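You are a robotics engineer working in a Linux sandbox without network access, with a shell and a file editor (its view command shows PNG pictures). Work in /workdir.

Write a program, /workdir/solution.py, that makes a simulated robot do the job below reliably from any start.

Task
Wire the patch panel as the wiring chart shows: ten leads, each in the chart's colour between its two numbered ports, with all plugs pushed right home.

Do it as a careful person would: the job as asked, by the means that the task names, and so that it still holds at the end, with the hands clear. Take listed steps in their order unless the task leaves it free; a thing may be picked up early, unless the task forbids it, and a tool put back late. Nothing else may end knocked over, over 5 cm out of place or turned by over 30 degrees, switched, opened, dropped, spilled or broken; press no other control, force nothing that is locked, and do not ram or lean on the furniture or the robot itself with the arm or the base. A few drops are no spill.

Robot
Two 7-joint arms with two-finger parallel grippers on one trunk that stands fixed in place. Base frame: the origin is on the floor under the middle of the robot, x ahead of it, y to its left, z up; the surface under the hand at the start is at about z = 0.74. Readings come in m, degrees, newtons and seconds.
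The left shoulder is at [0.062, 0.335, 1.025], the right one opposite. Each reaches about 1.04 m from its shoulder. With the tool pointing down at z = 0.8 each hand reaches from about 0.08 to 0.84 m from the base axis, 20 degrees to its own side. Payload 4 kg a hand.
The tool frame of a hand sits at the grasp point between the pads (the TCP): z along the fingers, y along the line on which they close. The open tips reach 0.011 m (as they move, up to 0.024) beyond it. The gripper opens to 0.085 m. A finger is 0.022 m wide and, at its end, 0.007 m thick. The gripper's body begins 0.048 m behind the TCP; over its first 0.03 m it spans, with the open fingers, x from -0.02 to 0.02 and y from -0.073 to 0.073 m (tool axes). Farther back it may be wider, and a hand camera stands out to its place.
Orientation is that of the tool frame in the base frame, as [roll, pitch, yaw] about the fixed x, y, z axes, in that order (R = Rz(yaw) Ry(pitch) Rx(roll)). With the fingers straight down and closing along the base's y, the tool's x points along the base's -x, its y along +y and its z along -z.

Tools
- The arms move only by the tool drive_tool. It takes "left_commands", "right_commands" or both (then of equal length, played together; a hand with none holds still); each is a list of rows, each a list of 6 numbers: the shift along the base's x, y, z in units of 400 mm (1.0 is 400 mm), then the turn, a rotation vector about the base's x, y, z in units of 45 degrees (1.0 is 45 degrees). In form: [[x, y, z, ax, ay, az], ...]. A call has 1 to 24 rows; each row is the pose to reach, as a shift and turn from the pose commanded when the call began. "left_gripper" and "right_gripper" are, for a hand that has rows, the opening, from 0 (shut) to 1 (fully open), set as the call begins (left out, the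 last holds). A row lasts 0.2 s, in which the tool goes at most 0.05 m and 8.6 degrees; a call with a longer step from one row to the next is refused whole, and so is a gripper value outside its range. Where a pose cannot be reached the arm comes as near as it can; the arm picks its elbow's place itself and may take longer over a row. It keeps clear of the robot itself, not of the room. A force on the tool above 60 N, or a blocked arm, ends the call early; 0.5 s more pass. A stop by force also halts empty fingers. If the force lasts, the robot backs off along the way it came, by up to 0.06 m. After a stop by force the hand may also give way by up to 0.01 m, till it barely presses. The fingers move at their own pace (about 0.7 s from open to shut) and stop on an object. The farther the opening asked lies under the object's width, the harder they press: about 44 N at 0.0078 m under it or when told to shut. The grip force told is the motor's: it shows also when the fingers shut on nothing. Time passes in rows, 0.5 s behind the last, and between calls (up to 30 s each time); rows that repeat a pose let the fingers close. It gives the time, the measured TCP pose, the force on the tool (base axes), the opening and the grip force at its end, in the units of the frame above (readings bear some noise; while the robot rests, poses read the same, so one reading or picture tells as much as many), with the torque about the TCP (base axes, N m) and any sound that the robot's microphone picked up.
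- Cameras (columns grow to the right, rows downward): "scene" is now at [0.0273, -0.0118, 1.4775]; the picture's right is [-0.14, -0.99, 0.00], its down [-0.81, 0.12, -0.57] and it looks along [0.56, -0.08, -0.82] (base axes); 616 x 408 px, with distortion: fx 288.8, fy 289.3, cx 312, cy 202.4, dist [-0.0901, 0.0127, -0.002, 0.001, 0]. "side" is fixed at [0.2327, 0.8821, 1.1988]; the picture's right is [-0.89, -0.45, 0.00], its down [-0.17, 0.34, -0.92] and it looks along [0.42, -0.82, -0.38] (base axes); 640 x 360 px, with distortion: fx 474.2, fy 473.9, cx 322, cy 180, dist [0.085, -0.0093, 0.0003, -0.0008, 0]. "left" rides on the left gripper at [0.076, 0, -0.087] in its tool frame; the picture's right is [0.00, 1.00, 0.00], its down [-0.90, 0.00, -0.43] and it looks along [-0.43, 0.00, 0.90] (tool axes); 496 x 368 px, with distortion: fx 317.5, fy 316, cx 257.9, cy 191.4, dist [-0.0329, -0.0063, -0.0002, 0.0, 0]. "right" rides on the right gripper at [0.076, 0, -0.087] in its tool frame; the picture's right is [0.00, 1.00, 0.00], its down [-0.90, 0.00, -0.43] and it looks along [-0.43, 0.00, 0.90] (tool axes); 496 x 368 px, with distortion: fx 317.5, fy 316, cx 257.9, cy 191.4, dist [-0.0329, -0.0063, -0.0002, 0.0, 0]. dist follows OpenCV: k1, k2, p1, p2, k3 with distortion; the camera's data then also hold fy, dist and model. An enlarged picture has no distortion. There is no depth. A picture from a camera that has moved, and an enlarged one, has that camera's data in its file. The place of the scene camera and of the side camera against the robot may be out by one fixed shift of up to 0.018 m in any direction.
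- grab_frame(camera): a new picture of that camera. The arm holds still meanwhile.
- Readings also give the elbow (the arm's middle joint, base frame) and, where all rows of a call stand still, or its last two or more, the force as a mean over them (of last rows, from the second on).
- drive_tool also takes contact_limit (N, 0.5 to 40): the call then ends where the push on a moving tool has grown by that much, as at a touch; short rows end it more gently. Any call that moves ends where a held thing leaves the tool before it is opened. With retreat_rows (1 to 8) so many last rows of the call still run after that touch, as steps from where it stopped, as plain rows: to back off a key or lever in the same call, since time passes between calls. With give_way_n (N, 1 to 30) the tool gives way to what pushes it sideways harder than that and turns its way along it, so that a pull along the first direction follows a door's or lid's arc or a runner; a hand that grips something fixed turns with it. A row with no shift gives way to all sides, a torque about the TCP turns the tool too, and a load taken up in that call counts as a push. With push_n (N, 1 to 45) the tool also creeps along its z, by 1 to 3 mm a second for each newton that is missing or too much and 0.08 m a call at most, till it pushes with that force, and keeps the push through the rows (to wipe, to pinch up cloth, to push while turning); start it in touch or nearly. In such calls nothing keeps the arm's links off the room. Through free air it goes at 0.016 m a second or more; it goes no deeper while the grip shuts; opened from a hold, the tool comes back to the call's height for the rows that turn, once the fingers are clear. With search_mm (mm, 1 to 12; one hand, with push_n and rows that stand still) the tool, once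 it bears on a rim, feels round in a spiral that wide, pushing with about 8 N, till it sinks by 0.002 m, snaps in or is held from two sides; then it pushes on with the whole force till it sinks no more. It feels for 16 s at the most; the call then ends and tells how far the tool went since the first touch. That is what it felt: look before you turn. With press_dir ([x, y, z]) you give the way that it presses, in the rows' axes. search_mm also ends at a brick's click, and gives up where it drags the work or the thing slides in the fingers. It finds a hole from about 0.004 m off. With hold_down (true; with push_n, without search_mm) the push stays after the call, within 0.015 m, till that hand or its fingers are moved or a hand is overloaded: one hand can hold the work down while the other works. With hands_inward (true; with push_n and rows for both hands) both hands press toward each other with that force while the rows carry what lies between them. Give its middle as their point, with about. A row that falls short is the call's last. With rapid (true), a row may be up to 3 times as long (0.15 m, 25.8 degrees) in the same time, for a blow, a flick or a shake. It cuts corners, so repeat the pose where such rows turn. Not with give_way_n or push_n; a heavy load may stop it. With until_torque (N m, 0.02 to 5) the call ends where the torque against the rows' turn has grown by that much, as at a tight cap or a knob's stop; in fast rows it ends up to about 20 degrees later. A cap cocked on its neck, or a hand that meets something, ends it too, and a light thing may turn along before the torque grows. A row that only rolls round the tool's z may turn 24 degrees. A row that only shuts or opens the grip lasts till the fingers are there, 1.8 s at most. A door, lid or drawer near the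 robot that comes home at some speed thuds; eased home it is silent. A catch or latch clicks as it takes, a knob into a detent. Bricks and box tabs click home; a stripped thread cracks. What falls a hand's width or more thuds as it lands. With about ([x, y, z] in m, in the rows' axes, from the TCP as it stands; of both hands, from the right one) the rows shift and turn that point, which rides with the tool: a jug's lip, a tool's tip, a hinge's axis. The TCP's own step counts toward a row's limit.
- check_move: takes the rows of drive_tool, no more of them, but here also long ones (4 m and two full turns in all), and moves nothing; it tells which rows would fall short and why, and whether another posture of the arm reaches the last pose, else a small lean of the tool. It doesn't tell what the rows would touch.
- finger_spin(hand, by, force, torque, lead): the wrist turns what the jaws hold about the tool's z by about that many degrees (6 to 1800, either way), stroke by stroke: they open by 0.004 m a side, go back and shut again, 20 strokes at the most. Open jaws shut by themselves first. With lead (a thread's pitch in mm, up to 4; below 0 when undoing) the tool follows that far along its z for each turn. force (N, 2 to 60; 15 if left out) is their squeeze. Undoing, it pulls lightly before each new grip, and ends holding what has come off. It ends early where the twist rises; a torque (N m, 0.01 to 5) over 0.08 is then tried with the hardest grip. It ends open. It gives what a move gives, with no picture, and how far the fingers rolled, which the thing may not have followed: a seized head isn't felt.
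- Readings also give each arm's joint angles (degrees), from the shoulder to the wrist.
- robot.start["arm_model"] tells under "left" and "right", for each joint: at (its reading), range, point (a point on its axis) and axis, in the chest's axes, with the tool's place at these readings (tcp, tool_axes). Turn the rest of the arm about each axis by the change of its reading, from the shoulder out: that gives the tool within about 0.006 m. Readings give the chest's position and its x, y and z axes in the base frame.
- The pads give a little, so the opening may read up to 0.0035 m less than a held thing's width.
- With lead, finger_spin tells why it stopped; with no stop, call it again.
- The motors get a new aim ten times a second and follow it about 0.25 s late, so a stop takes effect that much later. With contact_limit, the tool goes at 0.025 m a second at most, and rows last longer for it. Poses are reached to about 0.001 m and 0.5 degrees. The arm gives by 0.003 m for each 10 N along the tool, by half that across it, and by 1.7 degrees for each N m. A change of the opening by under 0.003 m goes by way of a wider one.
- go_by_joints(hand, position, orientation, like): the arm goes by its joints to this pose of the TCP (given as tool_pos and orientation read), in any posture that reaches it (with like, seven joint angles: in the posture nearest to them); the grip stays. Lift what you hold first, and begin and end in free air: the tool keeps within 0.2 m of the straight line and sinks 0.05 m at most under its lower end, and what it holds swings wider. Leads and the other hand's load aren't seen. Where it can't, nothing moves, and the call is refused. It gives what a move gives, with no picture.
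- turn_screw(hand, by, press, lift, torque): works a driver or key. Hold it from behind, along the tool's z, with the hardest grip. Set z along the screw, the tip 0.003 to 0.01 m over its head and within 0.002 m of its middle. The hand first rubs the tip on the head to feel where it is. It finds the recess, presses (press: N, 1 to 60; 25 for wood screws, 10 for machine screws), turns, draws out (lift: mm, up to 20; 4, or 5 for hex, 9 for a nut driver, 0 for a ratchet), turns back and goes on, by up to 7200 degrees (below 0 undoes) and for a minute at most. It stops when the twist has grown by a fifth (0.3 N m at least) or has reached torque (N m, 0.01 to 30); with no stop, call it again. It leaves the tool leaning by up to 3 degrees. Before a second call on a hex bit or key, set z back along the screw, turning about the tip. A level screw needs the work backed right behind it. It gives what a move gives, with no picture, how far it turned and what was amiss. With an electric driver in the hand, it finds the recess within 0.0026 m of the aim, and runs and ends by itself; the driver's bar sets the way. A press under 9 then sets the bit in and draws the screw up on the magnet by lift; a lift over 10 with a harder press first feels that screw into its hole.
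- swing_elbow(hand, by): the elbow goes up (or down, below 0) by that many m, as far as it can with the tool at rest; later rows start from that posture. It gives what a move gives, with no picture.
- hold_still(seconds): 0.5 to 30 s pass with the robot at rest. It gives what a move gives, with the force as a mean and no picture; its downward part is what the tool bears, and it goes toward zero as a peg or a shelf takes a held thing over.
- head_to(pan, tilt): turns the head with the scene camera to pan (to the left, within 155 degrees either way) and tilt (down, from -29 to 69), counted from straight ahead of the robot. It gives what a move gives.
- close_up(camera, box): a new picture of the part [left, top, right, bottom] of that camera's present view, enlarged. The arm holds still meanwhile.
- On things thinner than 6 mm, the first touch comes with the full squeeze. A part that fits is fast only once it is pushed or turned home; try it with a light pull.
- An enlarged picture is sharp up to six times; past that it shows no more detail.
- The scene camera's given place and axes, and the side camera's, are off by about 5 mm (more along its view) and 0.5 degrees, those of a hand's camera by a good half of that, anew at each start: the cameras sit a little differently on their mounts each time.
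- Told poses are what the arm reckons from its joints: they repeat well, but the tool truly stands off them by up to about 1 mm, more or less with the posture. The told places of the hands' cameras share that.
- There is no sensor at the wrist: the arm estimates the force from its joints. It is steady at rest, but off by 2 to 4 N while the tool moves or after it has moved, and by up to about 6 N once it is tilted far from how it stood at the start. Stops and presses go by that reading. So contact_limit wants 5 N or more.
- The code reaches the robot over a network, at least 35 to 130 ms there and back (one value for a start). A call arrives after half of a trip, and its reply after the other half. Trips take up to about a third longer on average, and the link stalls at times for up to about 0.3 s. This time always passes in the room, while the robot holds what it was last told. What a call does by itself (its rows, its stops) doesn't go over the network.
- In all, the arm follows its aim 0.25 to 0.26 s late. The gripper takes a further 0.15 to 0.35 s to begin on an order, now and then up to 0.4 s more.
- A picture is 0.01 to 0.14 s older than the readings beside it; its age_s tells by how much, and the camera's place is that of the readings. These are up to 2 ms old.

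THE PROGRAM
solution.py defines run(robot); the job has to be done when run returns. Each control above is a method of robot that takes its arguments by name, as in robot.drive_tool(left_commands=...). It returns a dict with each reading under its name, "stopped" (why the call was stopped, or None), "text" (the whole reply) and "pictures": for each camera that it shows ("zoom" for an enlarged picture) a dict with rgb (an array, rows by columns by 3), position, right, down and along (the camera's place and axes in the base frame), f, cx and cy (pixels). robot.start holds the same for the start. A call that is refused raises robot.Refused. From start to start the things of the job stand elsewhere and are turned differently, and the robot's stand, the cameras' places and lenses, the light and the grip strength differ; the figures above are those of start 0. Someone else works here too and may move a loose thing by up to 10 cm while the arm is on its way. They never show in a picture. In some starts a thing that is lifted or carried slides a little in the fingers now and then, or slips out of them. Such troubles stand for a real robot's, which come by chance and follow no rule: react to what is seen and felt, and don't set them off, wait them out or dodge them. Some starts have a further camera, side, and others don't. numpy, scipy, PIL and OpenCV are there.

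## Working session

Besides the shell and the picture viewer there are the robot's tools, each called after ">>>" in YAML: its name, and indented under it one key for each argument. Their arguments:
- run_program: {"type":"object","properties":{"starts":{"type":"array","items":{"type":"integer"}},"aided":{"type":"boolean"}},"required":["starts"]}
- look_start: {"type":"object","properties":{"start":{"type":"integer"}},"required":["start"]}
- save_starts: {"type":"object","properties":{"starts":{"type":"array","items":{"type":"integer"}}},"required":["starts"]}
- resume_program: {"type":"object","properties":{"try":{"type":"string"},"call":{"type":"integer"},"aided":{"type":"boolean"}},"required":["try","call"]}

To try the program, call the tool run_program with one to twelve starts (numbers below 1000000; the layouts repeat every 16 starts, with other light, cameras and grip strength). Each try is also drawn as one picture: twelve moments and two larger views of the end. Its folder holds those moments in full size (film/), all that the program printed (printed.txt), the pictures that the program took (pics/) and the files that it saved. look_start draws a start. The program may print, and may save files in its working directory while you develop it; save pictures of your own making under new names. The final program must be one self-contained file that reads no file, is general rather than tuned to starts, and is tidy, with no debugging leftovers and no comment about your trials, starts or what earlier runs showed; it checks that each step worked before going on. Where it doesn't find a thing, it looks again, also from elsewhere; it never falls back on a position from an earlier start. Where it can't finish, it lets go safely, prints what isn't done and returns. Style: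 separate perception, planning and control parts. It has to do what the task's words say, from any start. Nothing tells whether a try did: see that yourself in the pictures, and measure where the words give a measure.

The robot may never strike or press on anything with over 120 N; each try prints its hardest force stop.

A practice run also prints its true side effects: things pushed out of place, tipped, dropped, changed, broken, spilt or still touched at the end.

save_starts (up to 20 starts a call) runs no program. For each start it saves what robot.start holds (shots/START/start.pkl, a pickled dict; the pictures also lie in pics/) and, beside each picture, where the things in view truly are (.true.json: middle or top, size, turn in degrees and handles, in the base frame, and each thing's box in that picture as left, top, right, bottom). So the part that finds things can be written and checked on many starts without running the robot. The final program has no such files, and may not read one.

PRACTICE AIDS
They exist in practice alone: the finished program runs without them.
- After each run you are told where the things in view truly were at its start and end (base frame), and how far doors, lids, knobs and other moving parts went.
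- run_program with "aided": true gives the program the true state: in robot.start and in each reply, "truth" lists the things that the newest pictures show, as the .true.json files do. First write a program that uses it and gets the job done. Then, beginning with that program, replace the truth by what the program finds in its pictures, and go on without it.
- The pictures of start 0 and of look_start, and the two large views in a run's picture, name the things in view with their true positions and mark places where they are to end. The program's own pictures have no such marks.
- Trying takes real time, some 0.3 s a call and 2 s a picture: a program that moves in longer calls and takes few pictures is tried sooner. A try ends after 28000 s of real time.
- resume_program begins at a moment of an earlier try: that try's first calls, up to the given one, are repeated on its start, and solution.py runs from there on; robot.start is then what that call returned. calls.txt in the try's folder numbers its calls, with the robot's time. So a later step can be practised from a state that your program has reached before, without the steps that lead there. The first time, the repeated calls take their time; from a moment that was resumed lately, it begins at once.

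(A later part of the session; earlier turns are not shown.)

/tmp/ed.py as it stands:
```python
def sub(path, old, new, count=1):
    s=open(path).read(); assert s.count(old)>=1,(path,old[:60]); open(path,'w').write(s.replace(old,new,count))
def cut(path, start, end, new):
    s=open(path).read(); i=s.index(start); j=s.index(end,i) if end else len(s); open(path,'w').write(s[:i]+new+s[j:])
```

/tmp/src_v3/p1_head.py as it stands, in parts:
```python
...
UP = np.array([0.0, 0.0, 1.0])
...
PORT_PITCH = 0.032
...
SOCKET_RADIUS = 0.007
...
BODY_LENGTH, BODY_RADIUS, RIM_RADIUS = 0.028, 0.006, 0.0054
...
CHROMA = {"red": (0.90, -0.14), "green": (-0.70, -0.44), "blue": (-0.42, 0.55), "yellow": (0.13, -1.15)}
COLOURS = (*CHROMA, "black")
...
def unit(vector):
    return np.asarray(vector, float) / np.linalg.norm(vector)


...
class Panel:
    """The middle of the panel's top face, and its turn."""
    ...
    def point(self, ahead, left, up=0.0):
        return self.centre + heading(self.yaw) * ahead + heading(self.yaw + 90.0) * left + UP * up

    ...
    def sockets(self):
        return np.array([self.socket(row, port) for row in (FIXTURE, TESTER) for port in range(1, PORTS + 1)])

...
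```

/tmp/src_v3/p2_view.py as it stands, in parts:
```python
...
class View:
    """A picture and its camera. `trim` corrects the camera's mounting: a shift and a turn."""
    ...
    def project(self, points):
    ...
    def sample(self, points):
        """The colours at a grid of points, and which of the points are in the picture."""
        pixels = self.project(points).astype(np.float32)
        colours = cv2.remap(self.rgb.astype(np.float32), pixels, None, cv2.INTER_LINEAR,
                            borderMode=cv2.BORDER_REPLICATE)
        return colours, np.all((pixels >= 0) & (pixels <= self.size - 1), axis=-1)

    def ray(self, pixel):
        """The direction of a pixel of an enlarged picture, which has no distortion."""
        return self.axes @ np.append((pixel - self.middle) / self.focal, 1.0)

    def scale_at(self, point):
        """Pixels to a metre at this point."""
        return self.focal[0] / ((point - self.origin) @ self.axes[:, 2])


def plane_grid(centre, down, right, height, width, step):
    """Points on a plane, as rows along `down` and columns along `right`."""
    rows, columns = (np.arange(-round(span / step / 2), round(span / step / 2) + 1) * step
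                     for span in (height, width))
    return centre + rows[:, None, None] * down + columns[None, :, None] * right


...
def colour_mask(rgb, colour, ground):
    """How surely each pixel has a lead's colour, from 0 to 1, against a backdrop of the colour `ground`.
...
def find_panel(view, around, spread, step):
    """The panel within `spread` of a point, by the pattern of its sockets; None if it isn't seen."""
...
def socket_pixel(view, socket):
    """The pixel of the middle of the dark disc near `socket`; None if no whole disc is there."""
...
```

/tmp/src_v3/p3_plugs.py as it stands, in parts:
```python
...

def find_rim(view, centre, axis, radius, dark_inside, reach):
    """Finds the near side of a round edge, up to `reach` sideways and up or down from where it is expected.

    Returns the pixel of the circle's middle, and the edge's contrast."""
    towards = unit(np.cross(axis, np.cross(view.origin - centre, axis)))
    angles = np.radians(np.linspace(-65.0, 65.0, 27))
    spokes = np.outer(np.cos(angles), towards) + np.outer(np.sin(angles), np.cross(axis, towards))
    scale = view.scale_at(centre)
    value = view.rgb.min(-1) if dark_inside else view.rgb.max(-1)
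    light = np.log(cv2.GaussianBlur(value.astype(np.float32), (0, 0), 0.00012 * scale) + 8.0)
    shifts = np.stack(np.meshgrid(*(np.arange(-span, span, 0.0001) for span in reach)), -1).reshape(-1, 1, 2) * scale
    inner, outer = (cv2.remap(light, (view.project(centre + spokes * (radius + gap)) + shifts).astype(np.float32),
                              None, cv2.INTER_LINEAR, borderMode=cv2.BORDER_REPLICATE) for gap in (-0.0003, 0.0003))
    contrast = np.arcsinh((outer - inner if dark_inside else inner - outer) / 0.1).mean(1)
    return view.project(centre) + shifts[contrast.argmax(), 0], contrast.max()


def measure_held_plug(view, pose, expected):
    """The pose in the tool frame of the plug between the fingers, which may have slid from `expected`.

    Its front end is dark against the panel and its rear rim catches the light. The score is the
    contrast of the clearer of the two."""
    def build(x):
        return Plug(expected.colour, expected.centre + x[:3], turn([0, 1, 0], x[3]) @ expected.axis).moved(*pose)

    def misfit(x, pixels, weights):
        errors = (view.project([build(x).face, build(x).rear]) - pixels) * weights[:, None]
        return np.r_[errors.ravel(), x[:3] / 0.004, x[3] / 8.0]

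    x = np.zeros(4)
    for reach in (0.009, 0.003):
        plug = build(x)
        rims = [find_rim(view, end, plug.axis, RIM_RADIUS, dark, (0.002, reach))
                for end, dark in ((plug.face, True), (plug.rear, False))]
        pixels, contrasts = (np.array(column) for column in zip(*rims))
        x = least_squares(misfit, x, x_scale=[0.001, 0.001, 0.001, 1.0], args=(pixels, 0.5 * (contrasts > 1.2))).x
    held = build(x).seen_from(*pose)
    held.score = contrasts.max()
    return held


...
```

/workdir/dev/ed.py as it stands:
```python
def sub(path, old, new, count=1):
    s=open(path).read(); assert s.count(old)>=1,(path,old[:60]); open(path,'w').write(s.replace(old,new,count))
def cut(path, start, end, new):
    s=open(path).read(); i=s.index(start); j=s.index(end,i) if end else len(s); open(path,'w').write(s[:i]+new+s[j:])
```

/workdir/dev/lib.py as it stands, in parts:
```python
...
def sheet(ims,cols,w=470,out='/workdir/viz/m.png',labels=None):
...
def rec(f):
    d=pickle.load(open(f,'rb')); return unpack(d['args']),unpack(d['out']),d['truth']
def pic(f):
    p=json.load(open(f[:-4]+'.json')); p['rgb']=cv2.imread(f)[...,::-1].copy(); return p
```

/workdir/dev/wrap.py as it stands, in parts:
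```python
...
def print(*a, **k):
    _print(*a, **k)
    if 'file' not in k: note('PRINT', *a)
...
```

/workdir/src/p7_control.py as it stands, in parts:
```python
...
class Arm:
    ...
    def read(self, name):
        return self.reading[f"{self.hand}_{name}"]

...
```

View /workdir/viz/m.png

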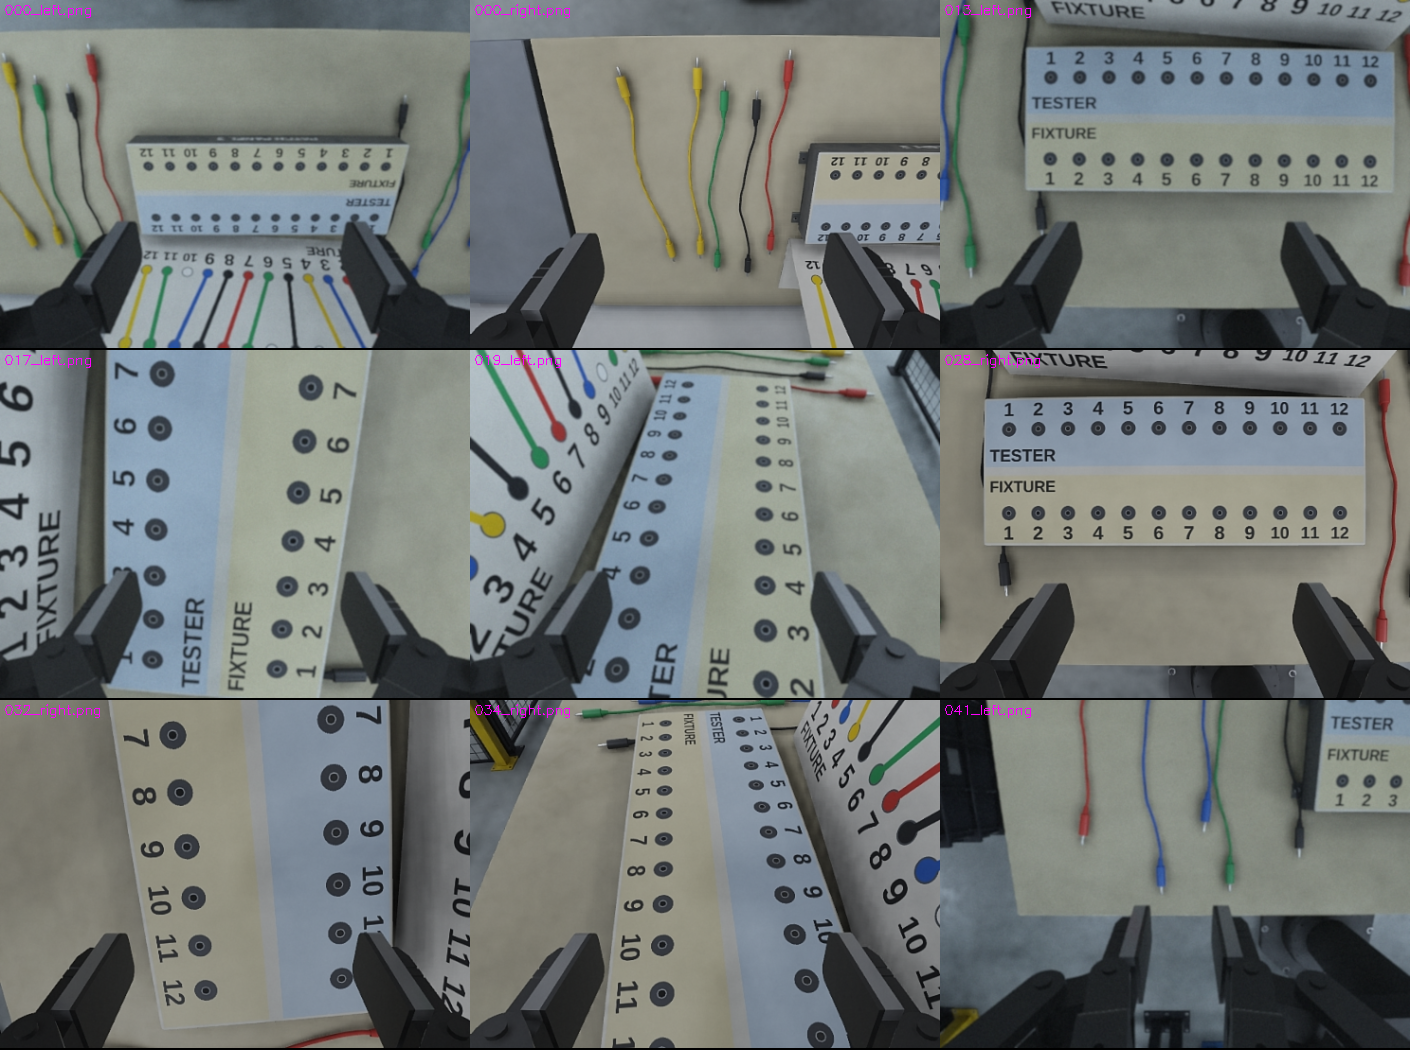

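```bash
cd /workdir; cat > dev/shift.py <<'EOF'
exec(open('/workdir/dev/lib.py').read())
for d in sorted(glob.glob('/workdir/runs/01[369]_start*')):
    cks=sorted(glob.glob(d+'/ck_*.pkl'))
    if not cks: continue
    st=pickle.load(open(cks[0],'rb')); P=Panel(*st['arms']['left']['panel']); out=[]
    for h in ('left','right'):
        f=sorted(glob.glob(d+f'/pics/*_{h}.png'))[1]; v=View(pic(f))
        p=find_panel(v,P.centre+[0.01,0.01,0],(0.06,0.06),0.0015)
        out.append((round((p.centre-P.centre)[1]*1000),[sum(socket_pixel(v,s) is not None for s in Panel(p.point(0,k*PORT_PITCH),p.yaw).sockets()) for k in (-1,0,1)]))
    print(d[-12:],out)
EOF
python3 dev/shift.py
```

```text
/013_start17 [(1, [22, 24, 22]), (4, [22, 24, 22])]
/013_start18 [(-2, [22, 24, 22]), (-1, [22, 24, 22])]
/013_start19 [(-2, [22, 24, 22]), (1, [22, 24, 22])]
/013_start20 [(3, [22, 24, 22]), (3, [22, 24, 22])]
/013_start22 [(-2, [22, 24, 22]), (-2, [22, 24, 22])]
/013_start28 [(-1, [22, 24, 22]), (3, [22, 24, 22])]
/013_start30 [(3, [22, 24, 22]), (1, [22, 24, 22])]
/013_start42 [(-1, [22, 24, 22]), (1, [22, 24, 22])]
016_start100 [(-1, [22, 24, 22]), (3, [22, 24, 22])]
016_start101 [(1, [22, 24, 22]), (1, [22, 24, 22])]
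016_start104 [(1, [22, 24, 22]), (-1, [22, 24, 22])]
016_start106 [(3, [22, 24, 22]), (1, [22, 24, 22])]
016_start107 [(-1, [22, 24, 22]), (2, [22, 24, 22])]
016_start108 [(-2, [22, 24, 22]), (-1, [22, 24, 22])]
016_start109 [(1, [22, 24, 22]), (-4, [22, 24, 22])]
016_start110 [(3, [22, 24, 22]), (-4, [22, 24, 22])]
016_start111 [(-1, [22, 24, 22]), (-1, [22, 24, 22])]
/016_start96 [(1, [22, 24, 22]), (1, [22, 24, 22])]
019_start113 [(1, [22, 24, 22]), (1, [22, 24, 22])]
019_start114 [(1, [22, 24, 22]), (-1, [22, 24, 22])]
019_start115 [(1, [22, 24, 22]), (-1, [22, 24, 22])]
019_start117 [(1, [22, 24, 22]), (-1, [22, 24, 22])]
019_start118 [(4, [22, 24, 22]), (-3, [22, 24, 22])]
019_start119 [(3, [22, 24, 22]), (-1, [22, 24, 22])]
019_start121 [(-2, [22, 24, 22]), (-5, [22, 24, 22])]
019_start122 [(-2, [22, 24, 22]), (1, [22, 24, 22])]
019_start123 [(1, [22, 24, 22]), (-5, [22, 24, 22])]
019_start125 [(1, [22, 24, 22]), (3, [22, 24, 22])]
019_start126 [(3, [22, 24, 22]), (1, [22, 24, 22])]
019_start127 [(3, [22, 24, 22]), (-4, [22, 24, 22])]
```

```bash
cd /workdir; sed -n '/^\[123 /,/^\[172 /p' runs/019_start118/log.txt | cut -c1-220; cat > /tmp/v.py <<'EOF'
exec(open('/workdir/dev/lib.py').read())
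d='/workdir/runs/019_start118/'
ims=[];lab=[]
for f in sorted(glob.glob(d+'0*_seating_gap.pkl'))[3:10]:
    a,o,_=rec(f); ims.append(a[0].rgb[...,::-1]); lab.append(f[-22:-16]+' '+str(o and round(o*1000,1)))
sheet(ims,3,labels=lab)
EOF
python3 /tmp/v.py
```

```text
[123 225s]   . drive r [0.5293, -0.0571, 0.819] F [-3.0, 3.6, 4.6] w 0.012 q [-42, 94, -80, 109, 69, 23, 31] {'contact_limit': 9.0} 
[123 225s] entered 0 7 [ 0.1 -0.2 -5.3]
[124 226s]   . drive r [0.5293, -0.0569, 0.8087] F [-5.4, -1.8, 20.6] w 0.012 q [-42, 96, -79, 109, 70, 22, 33] {'push_n': 26.0} {'heard': 'snap'}
[125 228s]   . drive r [0.5292, -0.0572, 0.8087] F [-0.6, 1.7, 0.9] w 0.0204 q [-42, 96, -79, 109, 70, 22, 33] {'right_gripper': 0.24705882352941178} 
[126 229s]   . drive r [0.5217, -0.1006, 0.8363] F [-0.7, 2.8, -2.4] w 0.0204 q [-48, 94, -84, 111, 64, 29, 37] {'right_gripper': 0.24705882352941178} 
[127 230s]   . drive r [0.5211, -0.1009, 0.8461] F [-3.0, 2.8, -1.1] w 0.0204 q [-48, 94, -85, 111, 63, 29, 38]  
[128 230s] seating_gap red -0.3  cpu 0.0
[129 232s]   . drive r [0.6118, -0.1318, 0.8486] F [-2.9, 2.5, 1.2] w 0.0204 q [-44, 97, -92, 92, 55, 45, 50] {'right_gripper': 0.24705882352941178} 
[130 232s] seating_gap red 12.8  cpu 0.0
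[131 234s]   . drive r [0.6191, -0.0889, 0.8237] F [-2.0, 1.9, -0.5] w 0.0208 q [-39, 99, -90, 91, 59, 40, 48]  
[132 235s]   . drive r [0.6191, -0.0908, 0.8264] F [-3.1, -1.2, 2.7] w 0.0024 q [-39, 98, -90, 91, 58, 40, 48] {'right_gripper': 0.0} 
[132 235s] PRINT red lead, TESTER 8 to FIXTURE 7: the fingers did not close on the plug alone
[133 237s]   . drive r [0.6185, -0.0925, 0.8271] F [-1.3, 2.3, -0.9] w 0.028 q [-39, 98, -90, 91, 58, 40, 48] {'right_gripper': 0.32941176470588235} 
[134 238s]   . drive r [0.6127, -0.1236, 0.8638] F [-1.6, 2.7, -2.5] w 0.028 q [-43, 95, -93, 92, 55, 44, 48]  
[135 239s]   . drive r [0.613, -0.1264, 0.867] F [-0.9, 3.1, -0.9] w 0.028 q [-43, 95, -93, 92, 54, 45, 48]  
[136 240s]   . drive r [0.6122, -0.1315, 0.8488] F [-0.9, 1.3, 1.1] w 0.0212 q [-44, 97, -92, 91, 55, 45, 51] {'right_gripper': 0.24705882352941178} 
[137 240s] seating_gap red None  cpu 0.0
[138 241s]   . drive r [0.6108, -0.1402, 0.8786] F [-0.3, 2.2, -1.2] w 0.0212 q [-44, 95, -95, 92, 54, 47, 49] {'right_gripper': 0.24705882352941178} 
[139 241s] seating_gap red None  cpu 0.0
[139 241s] PRINT red lead, TESTER 8 to FIXTURE 7: the plug did not stay in TESTER 8
[140 243s]   . drive r [0.6109, -0.1401, 0.8784] F [-0.5, 2.4, -0.6] w 0.028 q [-44, 95, -95, 92, 54, 47, 49] {'right_gripper': 0.32941176470588235} 
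[141 244s]   . drive r [0.6047, -0.174, 0.919] F [-0.1, 2.1, -0.4] w 0.028 q [-48, 92, -98, 91, 50, 52, 50]  
[142 249s]   . go_by r [0.4003, -0.0932, 0.9099] F [-0.6, 3.6, 0.5] w 0.028 q [-10, 32, -63, 113, 42, 48, -40]  
[143 250s]   . drive r [0.3995, -0.0922, 0.861] F [-0.1, 0.9, 1.4] w 0.028 q [-4, 35, -56, 117, 49, 41, -46] {'right_gripper': 0.32941176470588235} 
[144 250s] plugs red []
[145 252s]   . drive r [0.3992, -0.0361, 0.9813] F [-0.8, 0.1, -1.0] w 0.028 q [10, 26, -52, 97, 32, 64, -72] {'right_gripper': 0.32941176470588235} 
[146 252s] plugs red []
[147 256s]   . go_by r [0.4292, -0.1869, 0.98] F [-0.3, 2.3, -0.9] w 0.028 q [-31, 33, -83, 108, 44, 67, -67]  
[148 256s]   . drive r [0.4292, -0.1865, 0.9801] F [0.1, 2.7, -1.6] w 0.028 q [-31, 33, -83, 108, 44, 67, -67] {'right_gripper': 0.32941176470588235} 
[149 256s] plugs red []
[149 256s] PRINT red lead, TESTER 8 to FIXTURE 7: the free plug cannot be taken where it lies, so the lead is laid anew
[150 268s]   . go_by r [0.5212, -0.1006, 0.9101] F [-1.5, 2.9, 0.9] w 0.028 q [-40, 58, -54, 111, -46, 28, 128]  
[151 269s]   . drive r [0.5214, -0.1011, 0.8455] F [-0.8, 1.9, 0.6] w 0.0212 q [-40, 69, -54, 111, -44, 21, 135] {'right_gripper': 0.24705882352941178} 
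[152 269s] seating_gap red -0.4  cpu 0.0
[153 271s]   . drive r [0.5287, -0.0564, 0.8107] F [-1.4, 1.1, 1.9] w 0.0212 q [-35, 76, -56, 109, -45, 13, 138]  
[154 272s]   . drive r [0.5289, -0.0565, 0.8107] F [-2.1, 1.7, 1.3] w 0.012 q [-35, 76, -56, 109, -45, 13, 138] {'right_gripper': 0.0} 
[155 274s]   . drive r [0.5295, -0.0567, 0.8307] F [-0.8, 1.6, -0.3] w 0.012 q [-34, 72, -56, 110, -47, 15, 137]  {'heard': 'pop'}
[156 276s]   . drive r [0.4742, -0.0713, 0.8499] F [-0.5, 2.6, -1.8] w 0.012 q [-42, 74, -62, 121, -47, 7, 139]  
[157 280s]   . drive r [0.4161, -0.1816, 1.0037] F [-2.5, 4.3, -1.0] w 0.0 q [-63, 37, -64, 120, -37, 45, 139]  {'stopped': 'stopped in row 17 (right hand): the held thing left the tool; the commanded pose is now the mea
[157 280s] PRINT red lead, TESTER 8 to FIXTURE 7: the right arm was stopped (stopped in row 17 (right hand): the held thing left the tool)
[158 281s]   . drive r [0.4185, -0.1839, 1.003] F [-0.8, 2.8, -1.4] w 0.028 q [-63, 37, -63, 120, -37, 45, 139] {'right_gripper': 0.32941176470588235} 
[159 282s]   . drive r [0.4134, -0.2168, 1.045] F [-1.2, 1.9, -0.5] w 0.028 q [-71, 32, -65, 116, -35, 56, 136]  
[160 293s]   . go_by r [0.4088, -0.0799, 0.9813] F [-0.1, 0.9, -0.1] w 0.028 q [-6, 31, -69, 101, 40, 67, -75]  
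[161 294s]   . drive r [0.4088, -0.08, 0.9812] F [0.2, 1.2, 0.3] w 0.028 q [-6, 31, -69, 101, 40, 67, -75] {'right_gripper': 0.32941176470588235} 
[162 294s] plugs red [([0.395, -0.11], -140, 1.25)]
[163 297s]   . drive r [0.3899, -0.1532, 0.8442] F [-0.4, 0.5, 1.1] w 0.028 q [-16, 49, -71, 115, 56, 60, -42]  
[164 297s] plugs red [([0.395, -0.11], -140, 1.25)]
[165 298s]   . drive r [0.3517, -0.1074, 0.8439] F [0.1, 0.0, 0.9] w 0.028 q [-7, 48, -71, 117, 55, 58, -52]  
[166 298s] plugs red [([0.394, -0.111], -140, 1.25)]
[166 298s] measure_lying_plug red [ 0.3956 -0.1101  0.7467] az -139 pitch -1 low 0.2 score 0.89  cpu 1.2
[166 298s] obstructed False
[167 302s]   . drive r [0.4037, -0.1027, 0.8176] F [-1.0, 0.6, 1.2] w 0.028 q [8, 67, -59, 77, 42, 94, -30] {'right_gripper': 0.32941176470588235} 
[168 303s]   . drive r [0.4039, -0.1028, 0.7808] F [-1.6, -0.9, 1.0] w 0.028 q [9, 70, -58, 78, 45, 91, -30]  
[169 304s]   . drive r [0.4046, -0.1029, 0.7678] F [-0.9, -0.7, 1.3] w 0.028 q [9, 71, -57, 78, 46, 90, -30] {'contact_limit': 9.0} 
[170 306s]   . drive r [0.4046, -0.1028, 0.7679] F [-2.1, -0.1, 1.6] w 0.012 q [9, 71, -57, 78, 46, 90, -30] {'right_gripper': 0.0} 
[171 309s]   . drive r [0.4377, -0.0852, 1.0672] F [0.0, 1.7, -1.5] w 0.0 q [-3, 42, -77, 72, 38, 100, -25]  {'stopped': 'stopped in row 12 (right hand): the held thing left the tool; the commanded pose is now the measur
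[171 309s] PRINT red lead, TESTER 8 to FIXTURE 7: the right arm was stopped (stopped in row 12 (right hand): the held thing left the tool)
[172 310s]   . drive r [0.4377, -0.0852, 1.0671] F [-0.1, 1.5, -1.1] w 0.028 q [-3, 42, -77, 72, 38, 100, -25] {'right_gripper': 0.32941176470588235} 
```

View /workdir/viz/m.png

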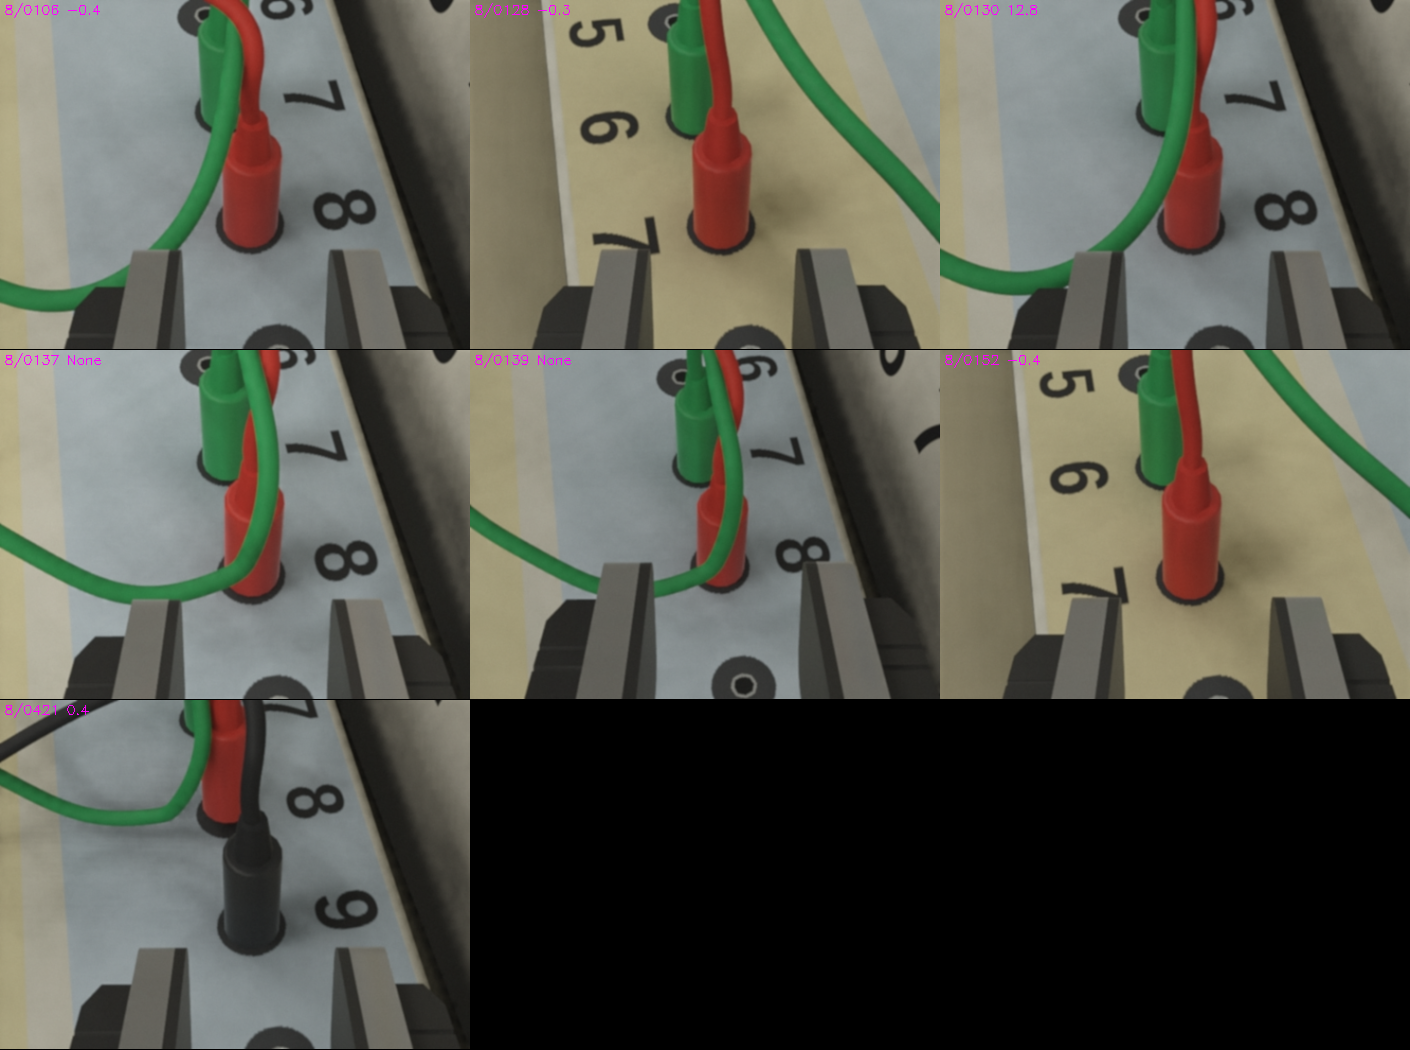

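```bash
cd /workdir; cat > dev/gaps.py <<'EOF'
import re,glob,sys,collections,numpy as np
tab=collections.defaultdict(list)
for f in sorted(glob.glob('/workdir/runs/01[369]_start*/log.txt')):
    if f.split('/')[-2] in ('019_start118','019_start126'): continue
    L=open(f).read().split('\n'); name=f.split('/')[-2]; snap=False; k=0; row=None
    for i,l in enumerate(L):
        if 'pop' in l: print(name,'POP',l[:150])
        m=re.search(r'entered (\d) (\d+)',l)
        if m:
            row=int(m.group(1)); k=0
            snap=any('snap' in x for x in L[i-3:i+4])
            if not snap: print(name,'nosnap',l,[x[-40:] for x in L[i:i+22] if 'seating' in x or 'snap' in x])
        m=re.search(r'seating_gap (\w+) (\S+)',l)
        if m:
            g=m.group(2); tab[m.group(1)=='black',row,k].append(99 if g=='None' else float(g)); k+=1
            if g=='None' or float(g)>(1.5 if m.group(1)=='black' else 1.0): print(name,'high',row,k,l[:60])
for k,v in sorted(tab.items()): print(k,len(v),np.percentile(v,[0,5,50,95,100]).round(1))
EOF
python3 dev/gaps.py; grep -n -A60 "WIRE left black" runs/019_start118/log.txt | grep -e seating -e entered -e snap -e PRINT | cut -c1-200;  awk '/WIRE left black/{f=1} /WIRE left blue/{f=0} f' runs/019_start118/log.txt | grep -e seating -e entered -e heard -e PRINT -e WIRE| cut -c1-200
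```

```text
013_start17 nosnap [125 240s] entered 0 7 [ 0.8 -0.  -5.3] ['th-est [-0.4314  1.5299  6.5326] cpu 0.0', " 176] {'push_n': 29.0} {'heard': 'snap'}", 'th-est [-0.4314  0.5299  0.5326] cpu 0.1', 'th-est [-0.5434  0.213   0.5326] cpu 0.1']
013_start17 high 0 1 [132 257s] seating_gap red 6.6 truth-est [-0.4314  1.5299  6
013_start28 high 0 1 [319 552s] seating_gap black 1.7  cpu 0.0
013_start28 high 0 2 [326 560s] seating_gap black 1.6  cpu 0.0
016_start101 nosnap [119 226s] entered 0 7 [ 0.6 -0.3 -5.2] ['[124 231s] seating_gap red 5.4  cpu 0.0', "5, 0] {'push_n': 29.0} {'heard': 'snap'}", '[131 239s] seating_gap red 0.3  cpu 0.1', '[133 241s] seating_gap red -0.0  cpu 0.0']
016_start101 high 0 1 [124 231s] seating_gap red 5.4  cpu 0.0
016_start101 high 1 1 [157 289s] seating_gap black 1.8  cpu 0.0
016_start101 high 0 1 [185 328s] seating_gap black 2.6  cpu 0.0
016_start111 nosnap [117 220s] entered 0 7 [ 0.3 -0.  -5.1] ['[122 226s] seating_gap red 5.3  cpu 0.0', "6, 0] {'push_n': 29.0} {'heard': 'snap'}", '[129 234s] seating_gap red -0.3  cpu 0.1', '[131 236s] seating_gap red 0.0  cpu 0.0']
016_start111 high 0 1 [122 226s] seating_gap red 5.3  cpu 0.0
019_start117 nosnap [122 232s] entered 0 7 [ 0.4  0.6 -5.1] ['[127 237s] seating_gap red 4.5  cpu 0.1', "4, 1] {'push_n': 29.0} {'heard': 'snap'}", '[134 247s] seating_gap red 0.4  cpu 0.0', '[136 248s] seating_gap red -0.3  cpu 0.0']
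019_start117 high 0 1 [127 237s] seating_gap red 4.5  cpu 0.1
(False, 0, 0) 211 [-0.4 -0.2  0.3  0.7  6.6]
(False, 0, 1) 211 [-0.5 -0.3  0.   0.3  0.6]
(False, 0, 2) 13 [-0.3 -0.2  0.   0.5  0.5]
(False, 1, 0) 212 [-0.4 -0.3  0.1  0.6  0.8]
(False, 1, 1) 5 [0.  0.1 0.4 0.4 0.4]
(True, 0, 0) 53 [-0.6 -0.1  0.4  1.4  2.6]
(True, 0, 1) 53 [-0.3 -0.1  0.3  1.4  1.6]
(True, 0, 2) 53 [-0.5 -0.   0.2  0.8  1. ]
(True, 1, 0) 53 [-0.6 -0.3  0.2  1.4  1.8]
(True, 1, 1) 53 [-0.8 -0.   0.4  1.2  1.4]
1283-[1149 1934s] entered 1 5 [-0.2  0.4 -4.6]
1284-[1150 1936s]   . drive l [0.6197, 0.0478, 0.8101] F [-5.9, 3.1, 18.0] w 0.012 q [-35, 99, -86, 90, 57, 34, 48] {'push_n': 26.0} {'heard': 'snap'}
1288-[1154 1940s] seating_gap black 1.0  cpu 0.0
1295-[1161 1948s] seating_gap black 0.5  cpu 0.0
[1128 1896s] === WIRE left black lead, TESTER 5 to FIXTURE 5 checkpoint 1128
[1149 1934s] entered 1 5 [-0.2  0.4 -4.6]
[1150 1936s]   . drive l [0.6197, 0.0478, 0.8101] F [-5.9, 3.1, 18.0] w 0.012 q [-35, 99, -86, 90, 57, 34, 48] {'push_n': 26.0} {'heard': 'snap'}
[1154 1940s] seating_gap black 1.0  cpu 0.0
[1161 1948s] seating_gap black 0.5  cpu 0.0
[1193 1992s] entered 0 5 [-0.2  0.2 -5.4]
[1198 1998s] seating_gap black 2.9  cpu 0.0
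[1205 2006s] seating_gap black 2.5  cpu 0.0
[1208 2011s]   . drive l [0.5294, 0.0434, 0.8088] F [-6.5, 3.8, 27.2] w 0.012 q [-42, 101, -80, 109, 72, 20, 35] {'push_n': 32.0} {'heard': 'snap'}
[1212 2014s] seating_gap black 2.8  cpu 0.0
[1214 2016s] seating_gap black -0.0  cpu 0.0
[1215 2018s] === WIRE left yellow lead, TESTER 3 to FIXTURE 4 checkpoint 1215
[1264 2109s] entered 1 3 [-0.6 -0.8 -5.9]
[1265 2110s]   . drive l [0.6193, 0.1122, 0.8101] F [-6.8, 3.4, 18.8] w 0.0116 q [-41, 101, -92, 90, 61, 44, 48] {'push_n': 26.0} {'heard': 'snap'}
[1269 2114s] seating_gap yellow 0.5  cpu 0.1
[1286 2139s] entered 0 4 [-0.6  0.  -5.8]
[1291 2145s] seating_gap yellow 2.8  cpu 0.1
[1298 2153s] seating_gap yellow 2.8  cpu 0.1
[1305 2162s] seating_gap yellow 2.4  cpu 0.1
[1309 2169s] PRINT yellow lead, TESTER 3 to FIXTURE 4: the plug would not go home in FIXTURE 4
[1333 2202s] entered 0 4 [-0.5  0.  -5.5]
[1338 2207s] seating_gap yellow 2.8  cpu 0.0
[1341 2212s]   . drive l [0.5294, 0.0785, 0.8064] F [-4.4, 2.3, 17.5] w 0.012 q [-44, 93, -76, 109, 58, 20, 45] {'push_n': 29.0} {'heard': 'snap'}
[1345 2216s] seating_gap yellow 2.6  cpu 0.0
[1352 2224s] seating_gap yellow -0.2  cpu 0.0
[1354 2226s] seating_gap yellow 0.1  cpu 0.0
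```

```bash
cd /workdir; cat > /tmp/e.py <<'EOF'
exec(open('dev/ed.py').read())
P='src/p3_plugs.py'
cut(P,'def find_rim(','def measure_held_plug(','''def find_rim(view, colour, centre, axis, radius, dark_inside, reach):
    """Finds the near side of a round edge, up to `reach` sideways and up or down from where it is expected.

    The edge belongs to a plug of this colour or to its socket; other leads that cross it are left out.
    Returns the pixel of the circle's middle, and the edge's contrast."""
    towards = unit(np.cross(axis, np.cross(view.origin - centre, axis)))
    angles = np.radians(np.linspace(-65.0, 65.0, 27))
    spokes = np.outer(np.cos(angles), towards) + np.outer(np.sin(angles), np.cross(axis, towards))
    scale = view.scale_at(centre)
    value = view.rgb.min(-1) if dark_inside else view.rgb.max(-1)
    light = np.log(cv2.GaussianBlur(value.astype(np.float32), (0, 0), 0.00012 * scale) + 8.0)
    others = np.max([colour_mask(view.rgb, other, view.ground) for other in CHROMA if other != colour], axis=0)
    light[cv2.GaussianBlur(others, (0, 0), 0.0004 * scale) > 0.2] = np.nan
    shifts = np.stack(np.meshgrid(*(np.arange(-span, span, 0.0001) for span in reach)), -1).reshape(-1, 1, 2) * scale
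    inner, outer = (cv2.remap(light, (view.project(centre + spokes * (radius + gap)) + shifts).astype(np.float32),
                              None, cv2.INTER_LINEAR, borderMode=cv2.BORDER_REPLICATE) for gap in (-0.0003, 0.0003))
    contrast = np.nan_to_num(np.arcsinh((outer - inner if dark_inside else inner - outer) / 0.1)).mean(1)
    return view.project(centre) + shifts[contrast.argmax(), 0], contrast.max()


''')
sub(P,'find_rim(view, end, plug.axis','find_rim(view, plug.colour, end, plug.axis')
EOF
python3 /tmp/e.py; cat > /tmp/g.py <<'EOF'
exec(open('/workdir/dev/lib.py').read())
from multiprocessing import Pool
def one(f):
    (view,colour,socket),o,tr=rec(f)
    pixel, c0 = find_rim(view, colour, socket, -UP, SOCKET_RADIUS, True, (0.003, 0.003))
    foot = view.origin + view.ray(pixel) * (socket - view.origin)[2] / view.ray(pixel)[2] if c0 > 1.0 else socket
    def rim_height(expected, reach):
        px,c=find_rim(view, colour, foot + UP * expected, -UP, RIM_RADIUS, False, reach); ray = view.ray(px)
        return (view.origin + ray * ((foot - view.origin)[:2] @ ray[:2]) / (ray[:2] @ ray[:2]) - foot)[2],c
    r,cr=rim_height(BODY_LENGTH + 0.005, (0.002, 0.005)); l,cl=rim_height(0.004,(0.0005,0.005))
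    body = plane_grid(foot + UP * 0.02, -UP, view.axes[:, 0], 0.016, 0.01, 0.0005)
    rgb=view.sample(body)[0]; ms={c:colour_mask(rgb,c,view.ground) for c in COLOURS}
    return f,colour,o,c0,np.linalg.norm(foot-socket)*1000,(r-BODY_LENGTH)*1000,cr,l*1000,cl,ms[colour].mean(),1-np.max(list(ms.values()),0).mean()
fs=sorted(glob.glob('/workdir/runs/01[69]_start*/*_seating_gap.pkl'))
with Pool(2) as p: R=p.map(one,fs)
pickle.dump(R,open('/tmp/R.pkl','wb'))
for c in COLOURS:
    A=np.array([r[3:] for r in R if r[1]==c and r[2] is not None and r[2]<0.002])
    print(c,len(A)); print(np.percentile(A,[0,2,50,98,100],axis=0).round(2))
for r in R:
    if r[2] is None or r[2]>0.0015 or abs(r[5])>1.5 or (r[1]!='black' and abs(r[7])>1): print(r[0][14:-16],r[1],r[2] and round(r[2]*1000,1),np.round(r[3:],2))
EOF
time python3 /tmp/g.py
```

```text
red 126
[[ 2.38  0.4  -0.49  0.48 -0.31  2.34  0.93  0.  ]
 [ 2.43  0.48 -0.14  0.61 -0.28  2.38  0.96  0.  ]
 [ 2.6   0.94  0.55  0.91  0.11  2.53  1.    0.  ]
 [ 2.72  1.86  1.67  1.09  0.6   2.74  1.    0.01]
 [ 2.72  2.13  1.93  1.11  0.63  2.77  1.    0.02]]
green 128
[[ 2.38  0.17 -0.35  0.63 -0.37  2.11  1.    0.  ]
 [ 2.44  0.36 -0.28  0.66 -0.27  2.15  1.    0.  ]
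 [ 2.62  0.95  0.57  0.96  0.15  2.34  1.    0.  ]
 [ 2.73  2.27  1.63  1.16  0.69  2.58  1.    0.  ]
 [ 2.78  2.73  1.82  1.24  0.78  2.61  1.    0.  ]]
blue 124
[[ 2.39  0.25 -0.2   0.67 -0.25  2.2   0.99  0.  ]
 [ 2.43  0.51 -0.07  0.72 -0.15  2.26  0.99  0.  ]
 [ 2.6   0.98  0.7   0.97  0.18  2.43  1.    0.  ]
 [ 2.73  1.8   1.79  1.19  0.8   2.65  1.    0.01]
 [ 2.74  1.98  1.93  1.24  0.92  2.66  1.    0.01]]
yellow 143
[[ 1.26  0.39 -3.33  0.55 -2.53  1.39  0.9   0.  ]
 [ 2.39  0.48 -0.12  0.57 -0.34  2.61  1.    0.  ]
 [ 2.57  1.04  0.43  0.79  0.12  2.75  1.    0.  ]
 [ 2.69  1.85  1.65  1.05  0.8   2.96  1.    0.  ]
 [ 2.73  2.42  1.72  1.1   0.87  3.    1.    0.1 ]]
black 214
[[ 2.41  0.24 -0.83  0.59  0.4   0.13  0.94  0.  ]
 [ 2.44  0.46 -0.54  0.66  0.65  0.16  0.96  0.  ]
 [ 2.61  0.99  0.22  1.    1.22  0.33  0.99  0.01]
 [ 2.72  2.01  1.46  1.3   1.71  0.69  1.    0.04]
 [ 2.73  2.56  1.75  1.37  1.92  0.8   1.    0.06]]
016_start101/0124 red 5.4 [2.57 0.92 5.36 0.9  4.23 2.65 1.   0.  ]
016_start101/0157 black 1.8 [2.68 1.48 1.75 0.78 1.37 0.62 0.98 0.02]
016_start101/0185 black 2.6 [2.58 1.06 2.64 0.71 1.7  1.31 1.   0.  ]
016_start104/0124 red 0.2 [2.61 0.52 1.53 0.73 0.27 2.69 1.   0.  ]
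016_start104/0263 blue 0.6 [2.63 0.85 1.67 0.86 0.63 2.61 1.   0.  ]
016_start104/0496 yellow 0.5 [2.61 0.96 1.72 0.84 0.68 2.85 1.   0.  ]
016_start104/0543 blue 0.7 [2.6  0.81 1.69 1.05 0.83 2.48 1.   0.  ]
016_start106/0558 blue 0.6 [2.48 0.79 1.77 1.13 0.74 2.34 0.99 0.01]
016_start106/0605 red 0.3 [2.49 0.88 1.65 1.01 0.4  2.5  1.   0.  ]
016_start107/0585 blue 0.6 [2.47 1.16 1.72 1.16 0.67 2.36 1.   0.  ]
016_start107/0633 red 0.4 [2.43 0.94 1.6  1.02 0.33 2.52 1.   0.  ]
016_start108/0075 green 0.8 [2.72 1.38 1.78 1.04 0.73 2.55 1.   0.  ]
016_start108/0519 yellow 0.7 [2.66 1.03 1.69 1.01 0.87 2.96 1.   0.  ]
016_start108/0573 blue 0.6 [2.7  1.18 1.81 1.15 0.78 2.46 1.   0.  ]
016_start108/0621 red 0.4 [2.66 0.92 1.67 1.11 0.62 2.64 1.   0.  ]
016_start109/0074 green 0.6 [2.59 1.62 1.82 0.96 0.78 2.41 1.   0.  ]
016_start109/0123 red 0.4 [2.69 0.58 1.61 0.76 0.41 2.77 1.   0.  ]
016_start110/0289 blue 0.6 [2.64 1.08 1.55 0.93 0.68 2.51 1.   0.  ]
016_start110/0542 yellow 0.3 [2.42 1.28 1.53 0.87 0.44 2.67 1.   0.  ]
016_start111/0122 red 5.3 [2.56 0.78 5.34 0.96 4.58 2.63 1.   0.  ]
019_start113/0077 green 0.5 [2.5  0.83 1.58 1.08 0.49 2.38 1.   0.  ]
019_start113/0248 blue 0.6 [2.67 0.82 1.68 0.97 0.61 2.54 1.   0.  ]
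019_start113/0270 blue 0.6 [2.57 0.87 1.71 1.1  0.64 2.49 1.   0.  ]
019_start113/0491 yellow 0.3 [2.67 0.44 1.6  0.77 0.55 2.76 1.   0.  ]
019_start113/0562 blue 0.5 [2.49 0.95 1.6  1.14 0.72 2.4  1.   0.  ]
019_start114/0488 yellow 0.7 [2.67 1.29 1.68 0.9  0.84 2.9  1.   0.  ]
019_start115/0515 yellow 0.8 [2.58 1.03 1.61 1.04 0.74 2.9  1.   0.  ]
019_start115/0571 blue 0.8 [2.58 1.26 1.64 1.23 0.75 2.5  1.   0.  ]
019_start117/0127 red 4.5 [2.59 0.73 4.49 0.89 3.81 2.72 1.   0.  ]
019_start118/0130 red 12.8 [ 2.53  1.34 -0.24  0.48 -0.15  2.42  0.83  0.03]
019_start118/0137 red None [2.29 1.15 1.72 0.37 0.68 2.28 0.54 0.06]
019_start118/0139 red None [2.07 1.11 1.6  0.35 0.41 1.93 0.55 0.07]
019_start118/1198 black 2.9 [1.46 0.94 2.76 0.97 2.71 1.   1.   0.  ]
019_start118/1205 black 2.5 [1.48 0.86 2.15 0.93 2.04 0.93 1.   0.  ]
019_start118/1212 black 2.8 [1.49 1.12 2.5  1.   2.59 1.01 1.   0.  ]
019_start118/1269 yellow 0.5 [2.67 1.4  1.5  0.97 0.65 2.69 1.   0.  ]
019_start118/1291 yellow 2.8 [1.48 1.03 2.97 0.94 2.85 1.59 1.   0.  ]
019_start118/1298 yellow 2.8 [1.48 1.16 2.91 0.97 2.94 1.59 1.   0.  ]
019_start118/1305 yellow 2.4 [1.46 1.15 2.29 0.96 2.6  1.57 1.   0.  ]
019_start118/1338 yellow 2.8 [1.53 1.15 2.81 0.87 2.87 1.6  1.   0.  ]
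019_start118/1345 yellow 2.6 [1.56 1.   3.21 0.97 2.91 1.58 1.   0.  ]
019_start119/0125 red 0.1 [2.55 0.82 1.54 0.74 0.25 2.71 1.   0.  ]
019_start121/0562 blue 0.7 [2.57 0.92 1.76 1.09 0.71 2.41 1.   0.  ]
019_start122/0564 blue 0.8 [2.56 0.9  1.87 1.17 0.85 2.42 0.99 0.01]
019_start122/0620 red 0.5 [2.58 0.66 1.93 1.04 0.49 2.63 1.   0.  ]
019_start123/0054 green 0.8 [2.64 2.3  1.6  0.91 0.75 2.38 1.   0.  ]
019_start123/0135 red 0.4 [2.6  1.45 1.5  0.68 0.43 2.72 1.   0.  ]
019_start123/0257 blue 0.6 [2.69 0.83 1.59 0.83 0.75 2.59 1.   0.  ]
019_start123/0328 green 0.4 [2.57 0.17 1.67 0.82 0.43 2.61 1.   0.  ]
019_start123/0500 yellow 0.7 [2.69 2.15 1.63 0.81 0.8  2.82 1.   0.  ]
019_start123/0529 yellow 0.8 [2.6  1.57 1.65 0.83 0.83 2.89 1.   0.  ]
019_start123/0536 yellow 0.5 [2.57 1.28 1.51 0.93 0.65 2.87 1.   0.  ]
019_start123/0585 blue 0.8 [2.57 1.37 1.93 1.07 0.92 2.4  1.   0.  ]
019_start123/0641 red 0.5 [2.53 1.38 1.86 0.99 0.63 2.63 1.   0.  ]
019_start126/0126 red 0.5 [2.65 1.1  1.66 0.88 0.58 2.7  1.   0.  ]
019_start126/0190 black 1.7 [2.67 1.11 1.68 1.18 1.88 0.41 1.   0.  ]
019_start126/0269 blue 0.7 [2.72 0.84 1.64 0.81 0.76 2.65 1.   0.  ]
019_start126/0346 yellow None [ 0.52  0.    1.48  0.03 10.95  1.16  0.    1.  ]
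019_start126/0348 yellow None [ 0.15  0.   -3.57  0.04  9.02  1.17  0.09  0.91]
019_start126/0375 yellow None [ 0.07  0.   -2.31  0.03 11.4   1.14  0.    1.  ]
019_start126/0377 yellow None [ 0.03  0.   -2.53  0.01 12.48  1.06  0.    1.  ]
019_start126/0406 yellow None [ 0.44  0.    9.16  0.51 11.7   1.22  0.    1.  ]
019_start126/0408 yellow None [ 0.49  0.   10.99  0.47 12.97  1.15  0.    1.  ]
019_start126/0435 yellow None [ 0.37  0.   -3.34  0.04  8.02  1.06  0.    1.  ]
019_start126/0437 yellow None [ 0.39  0.   -2.92  0.02  8.05  0.96  0.    1.  ]
019_start126/0464 yellow None [ 0.73  0.   -2.86  0.03 12.14  1.14  0.    1.  ]
019_start126/0466 yellow None [ 0.04  0.   -4.18  0.02 13.41  1.08  0.    1.  ]
019_start126/0493 yellow None [ 0.06  0.   -1.38  0.02 11.78  1.16  0.    1.  ]
019_start126/0495 yellow None [ 0.02  0.    4.27  0.   12.91  1.1   0.    1.  ]
019_start126/0568 yellow -0.7 [ 1.26  1.53 -3.33  0.79 -2.53  1.39  0.9   0.1 ]
019_start126/0613 yellow None [ 0.07  0.   -3.03  0.02 11.82  1.16  0.    1.  ]
019_start126/0615 yellow None [ 0.07  0.    0.1   0.03 12.86  1.08  0.    1.  ]
019_start126/0661 yellow None [ 0.58  0.    2.61  0.24 12.9   1.14  0.26  0.72]
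019_start126/0663 yellow None [ 0.58  0.    7.56  0.26 13.79  1.03  0.29  0.69]
019_start126/0722 yellow None [ 0.05  0.   -2.24  0.04 11.22  1.05  0.    1.  ]
019_start126/0724 yellow None [ 0.04  0.    4.98  0.02 12.55  1.07  0.    1.  ]
019_start126/0832 yellow None [ 0.06  0.   -1.36  0.02 11.53  1.15  0.    1.  ]
019_start126/0834 yellow None [ 0.05  0.   -2.02  0.02 12.68  1.1   0.    1.  ]
real	0m24.514s
user	0m42.792s
sys	0m4.966s
```

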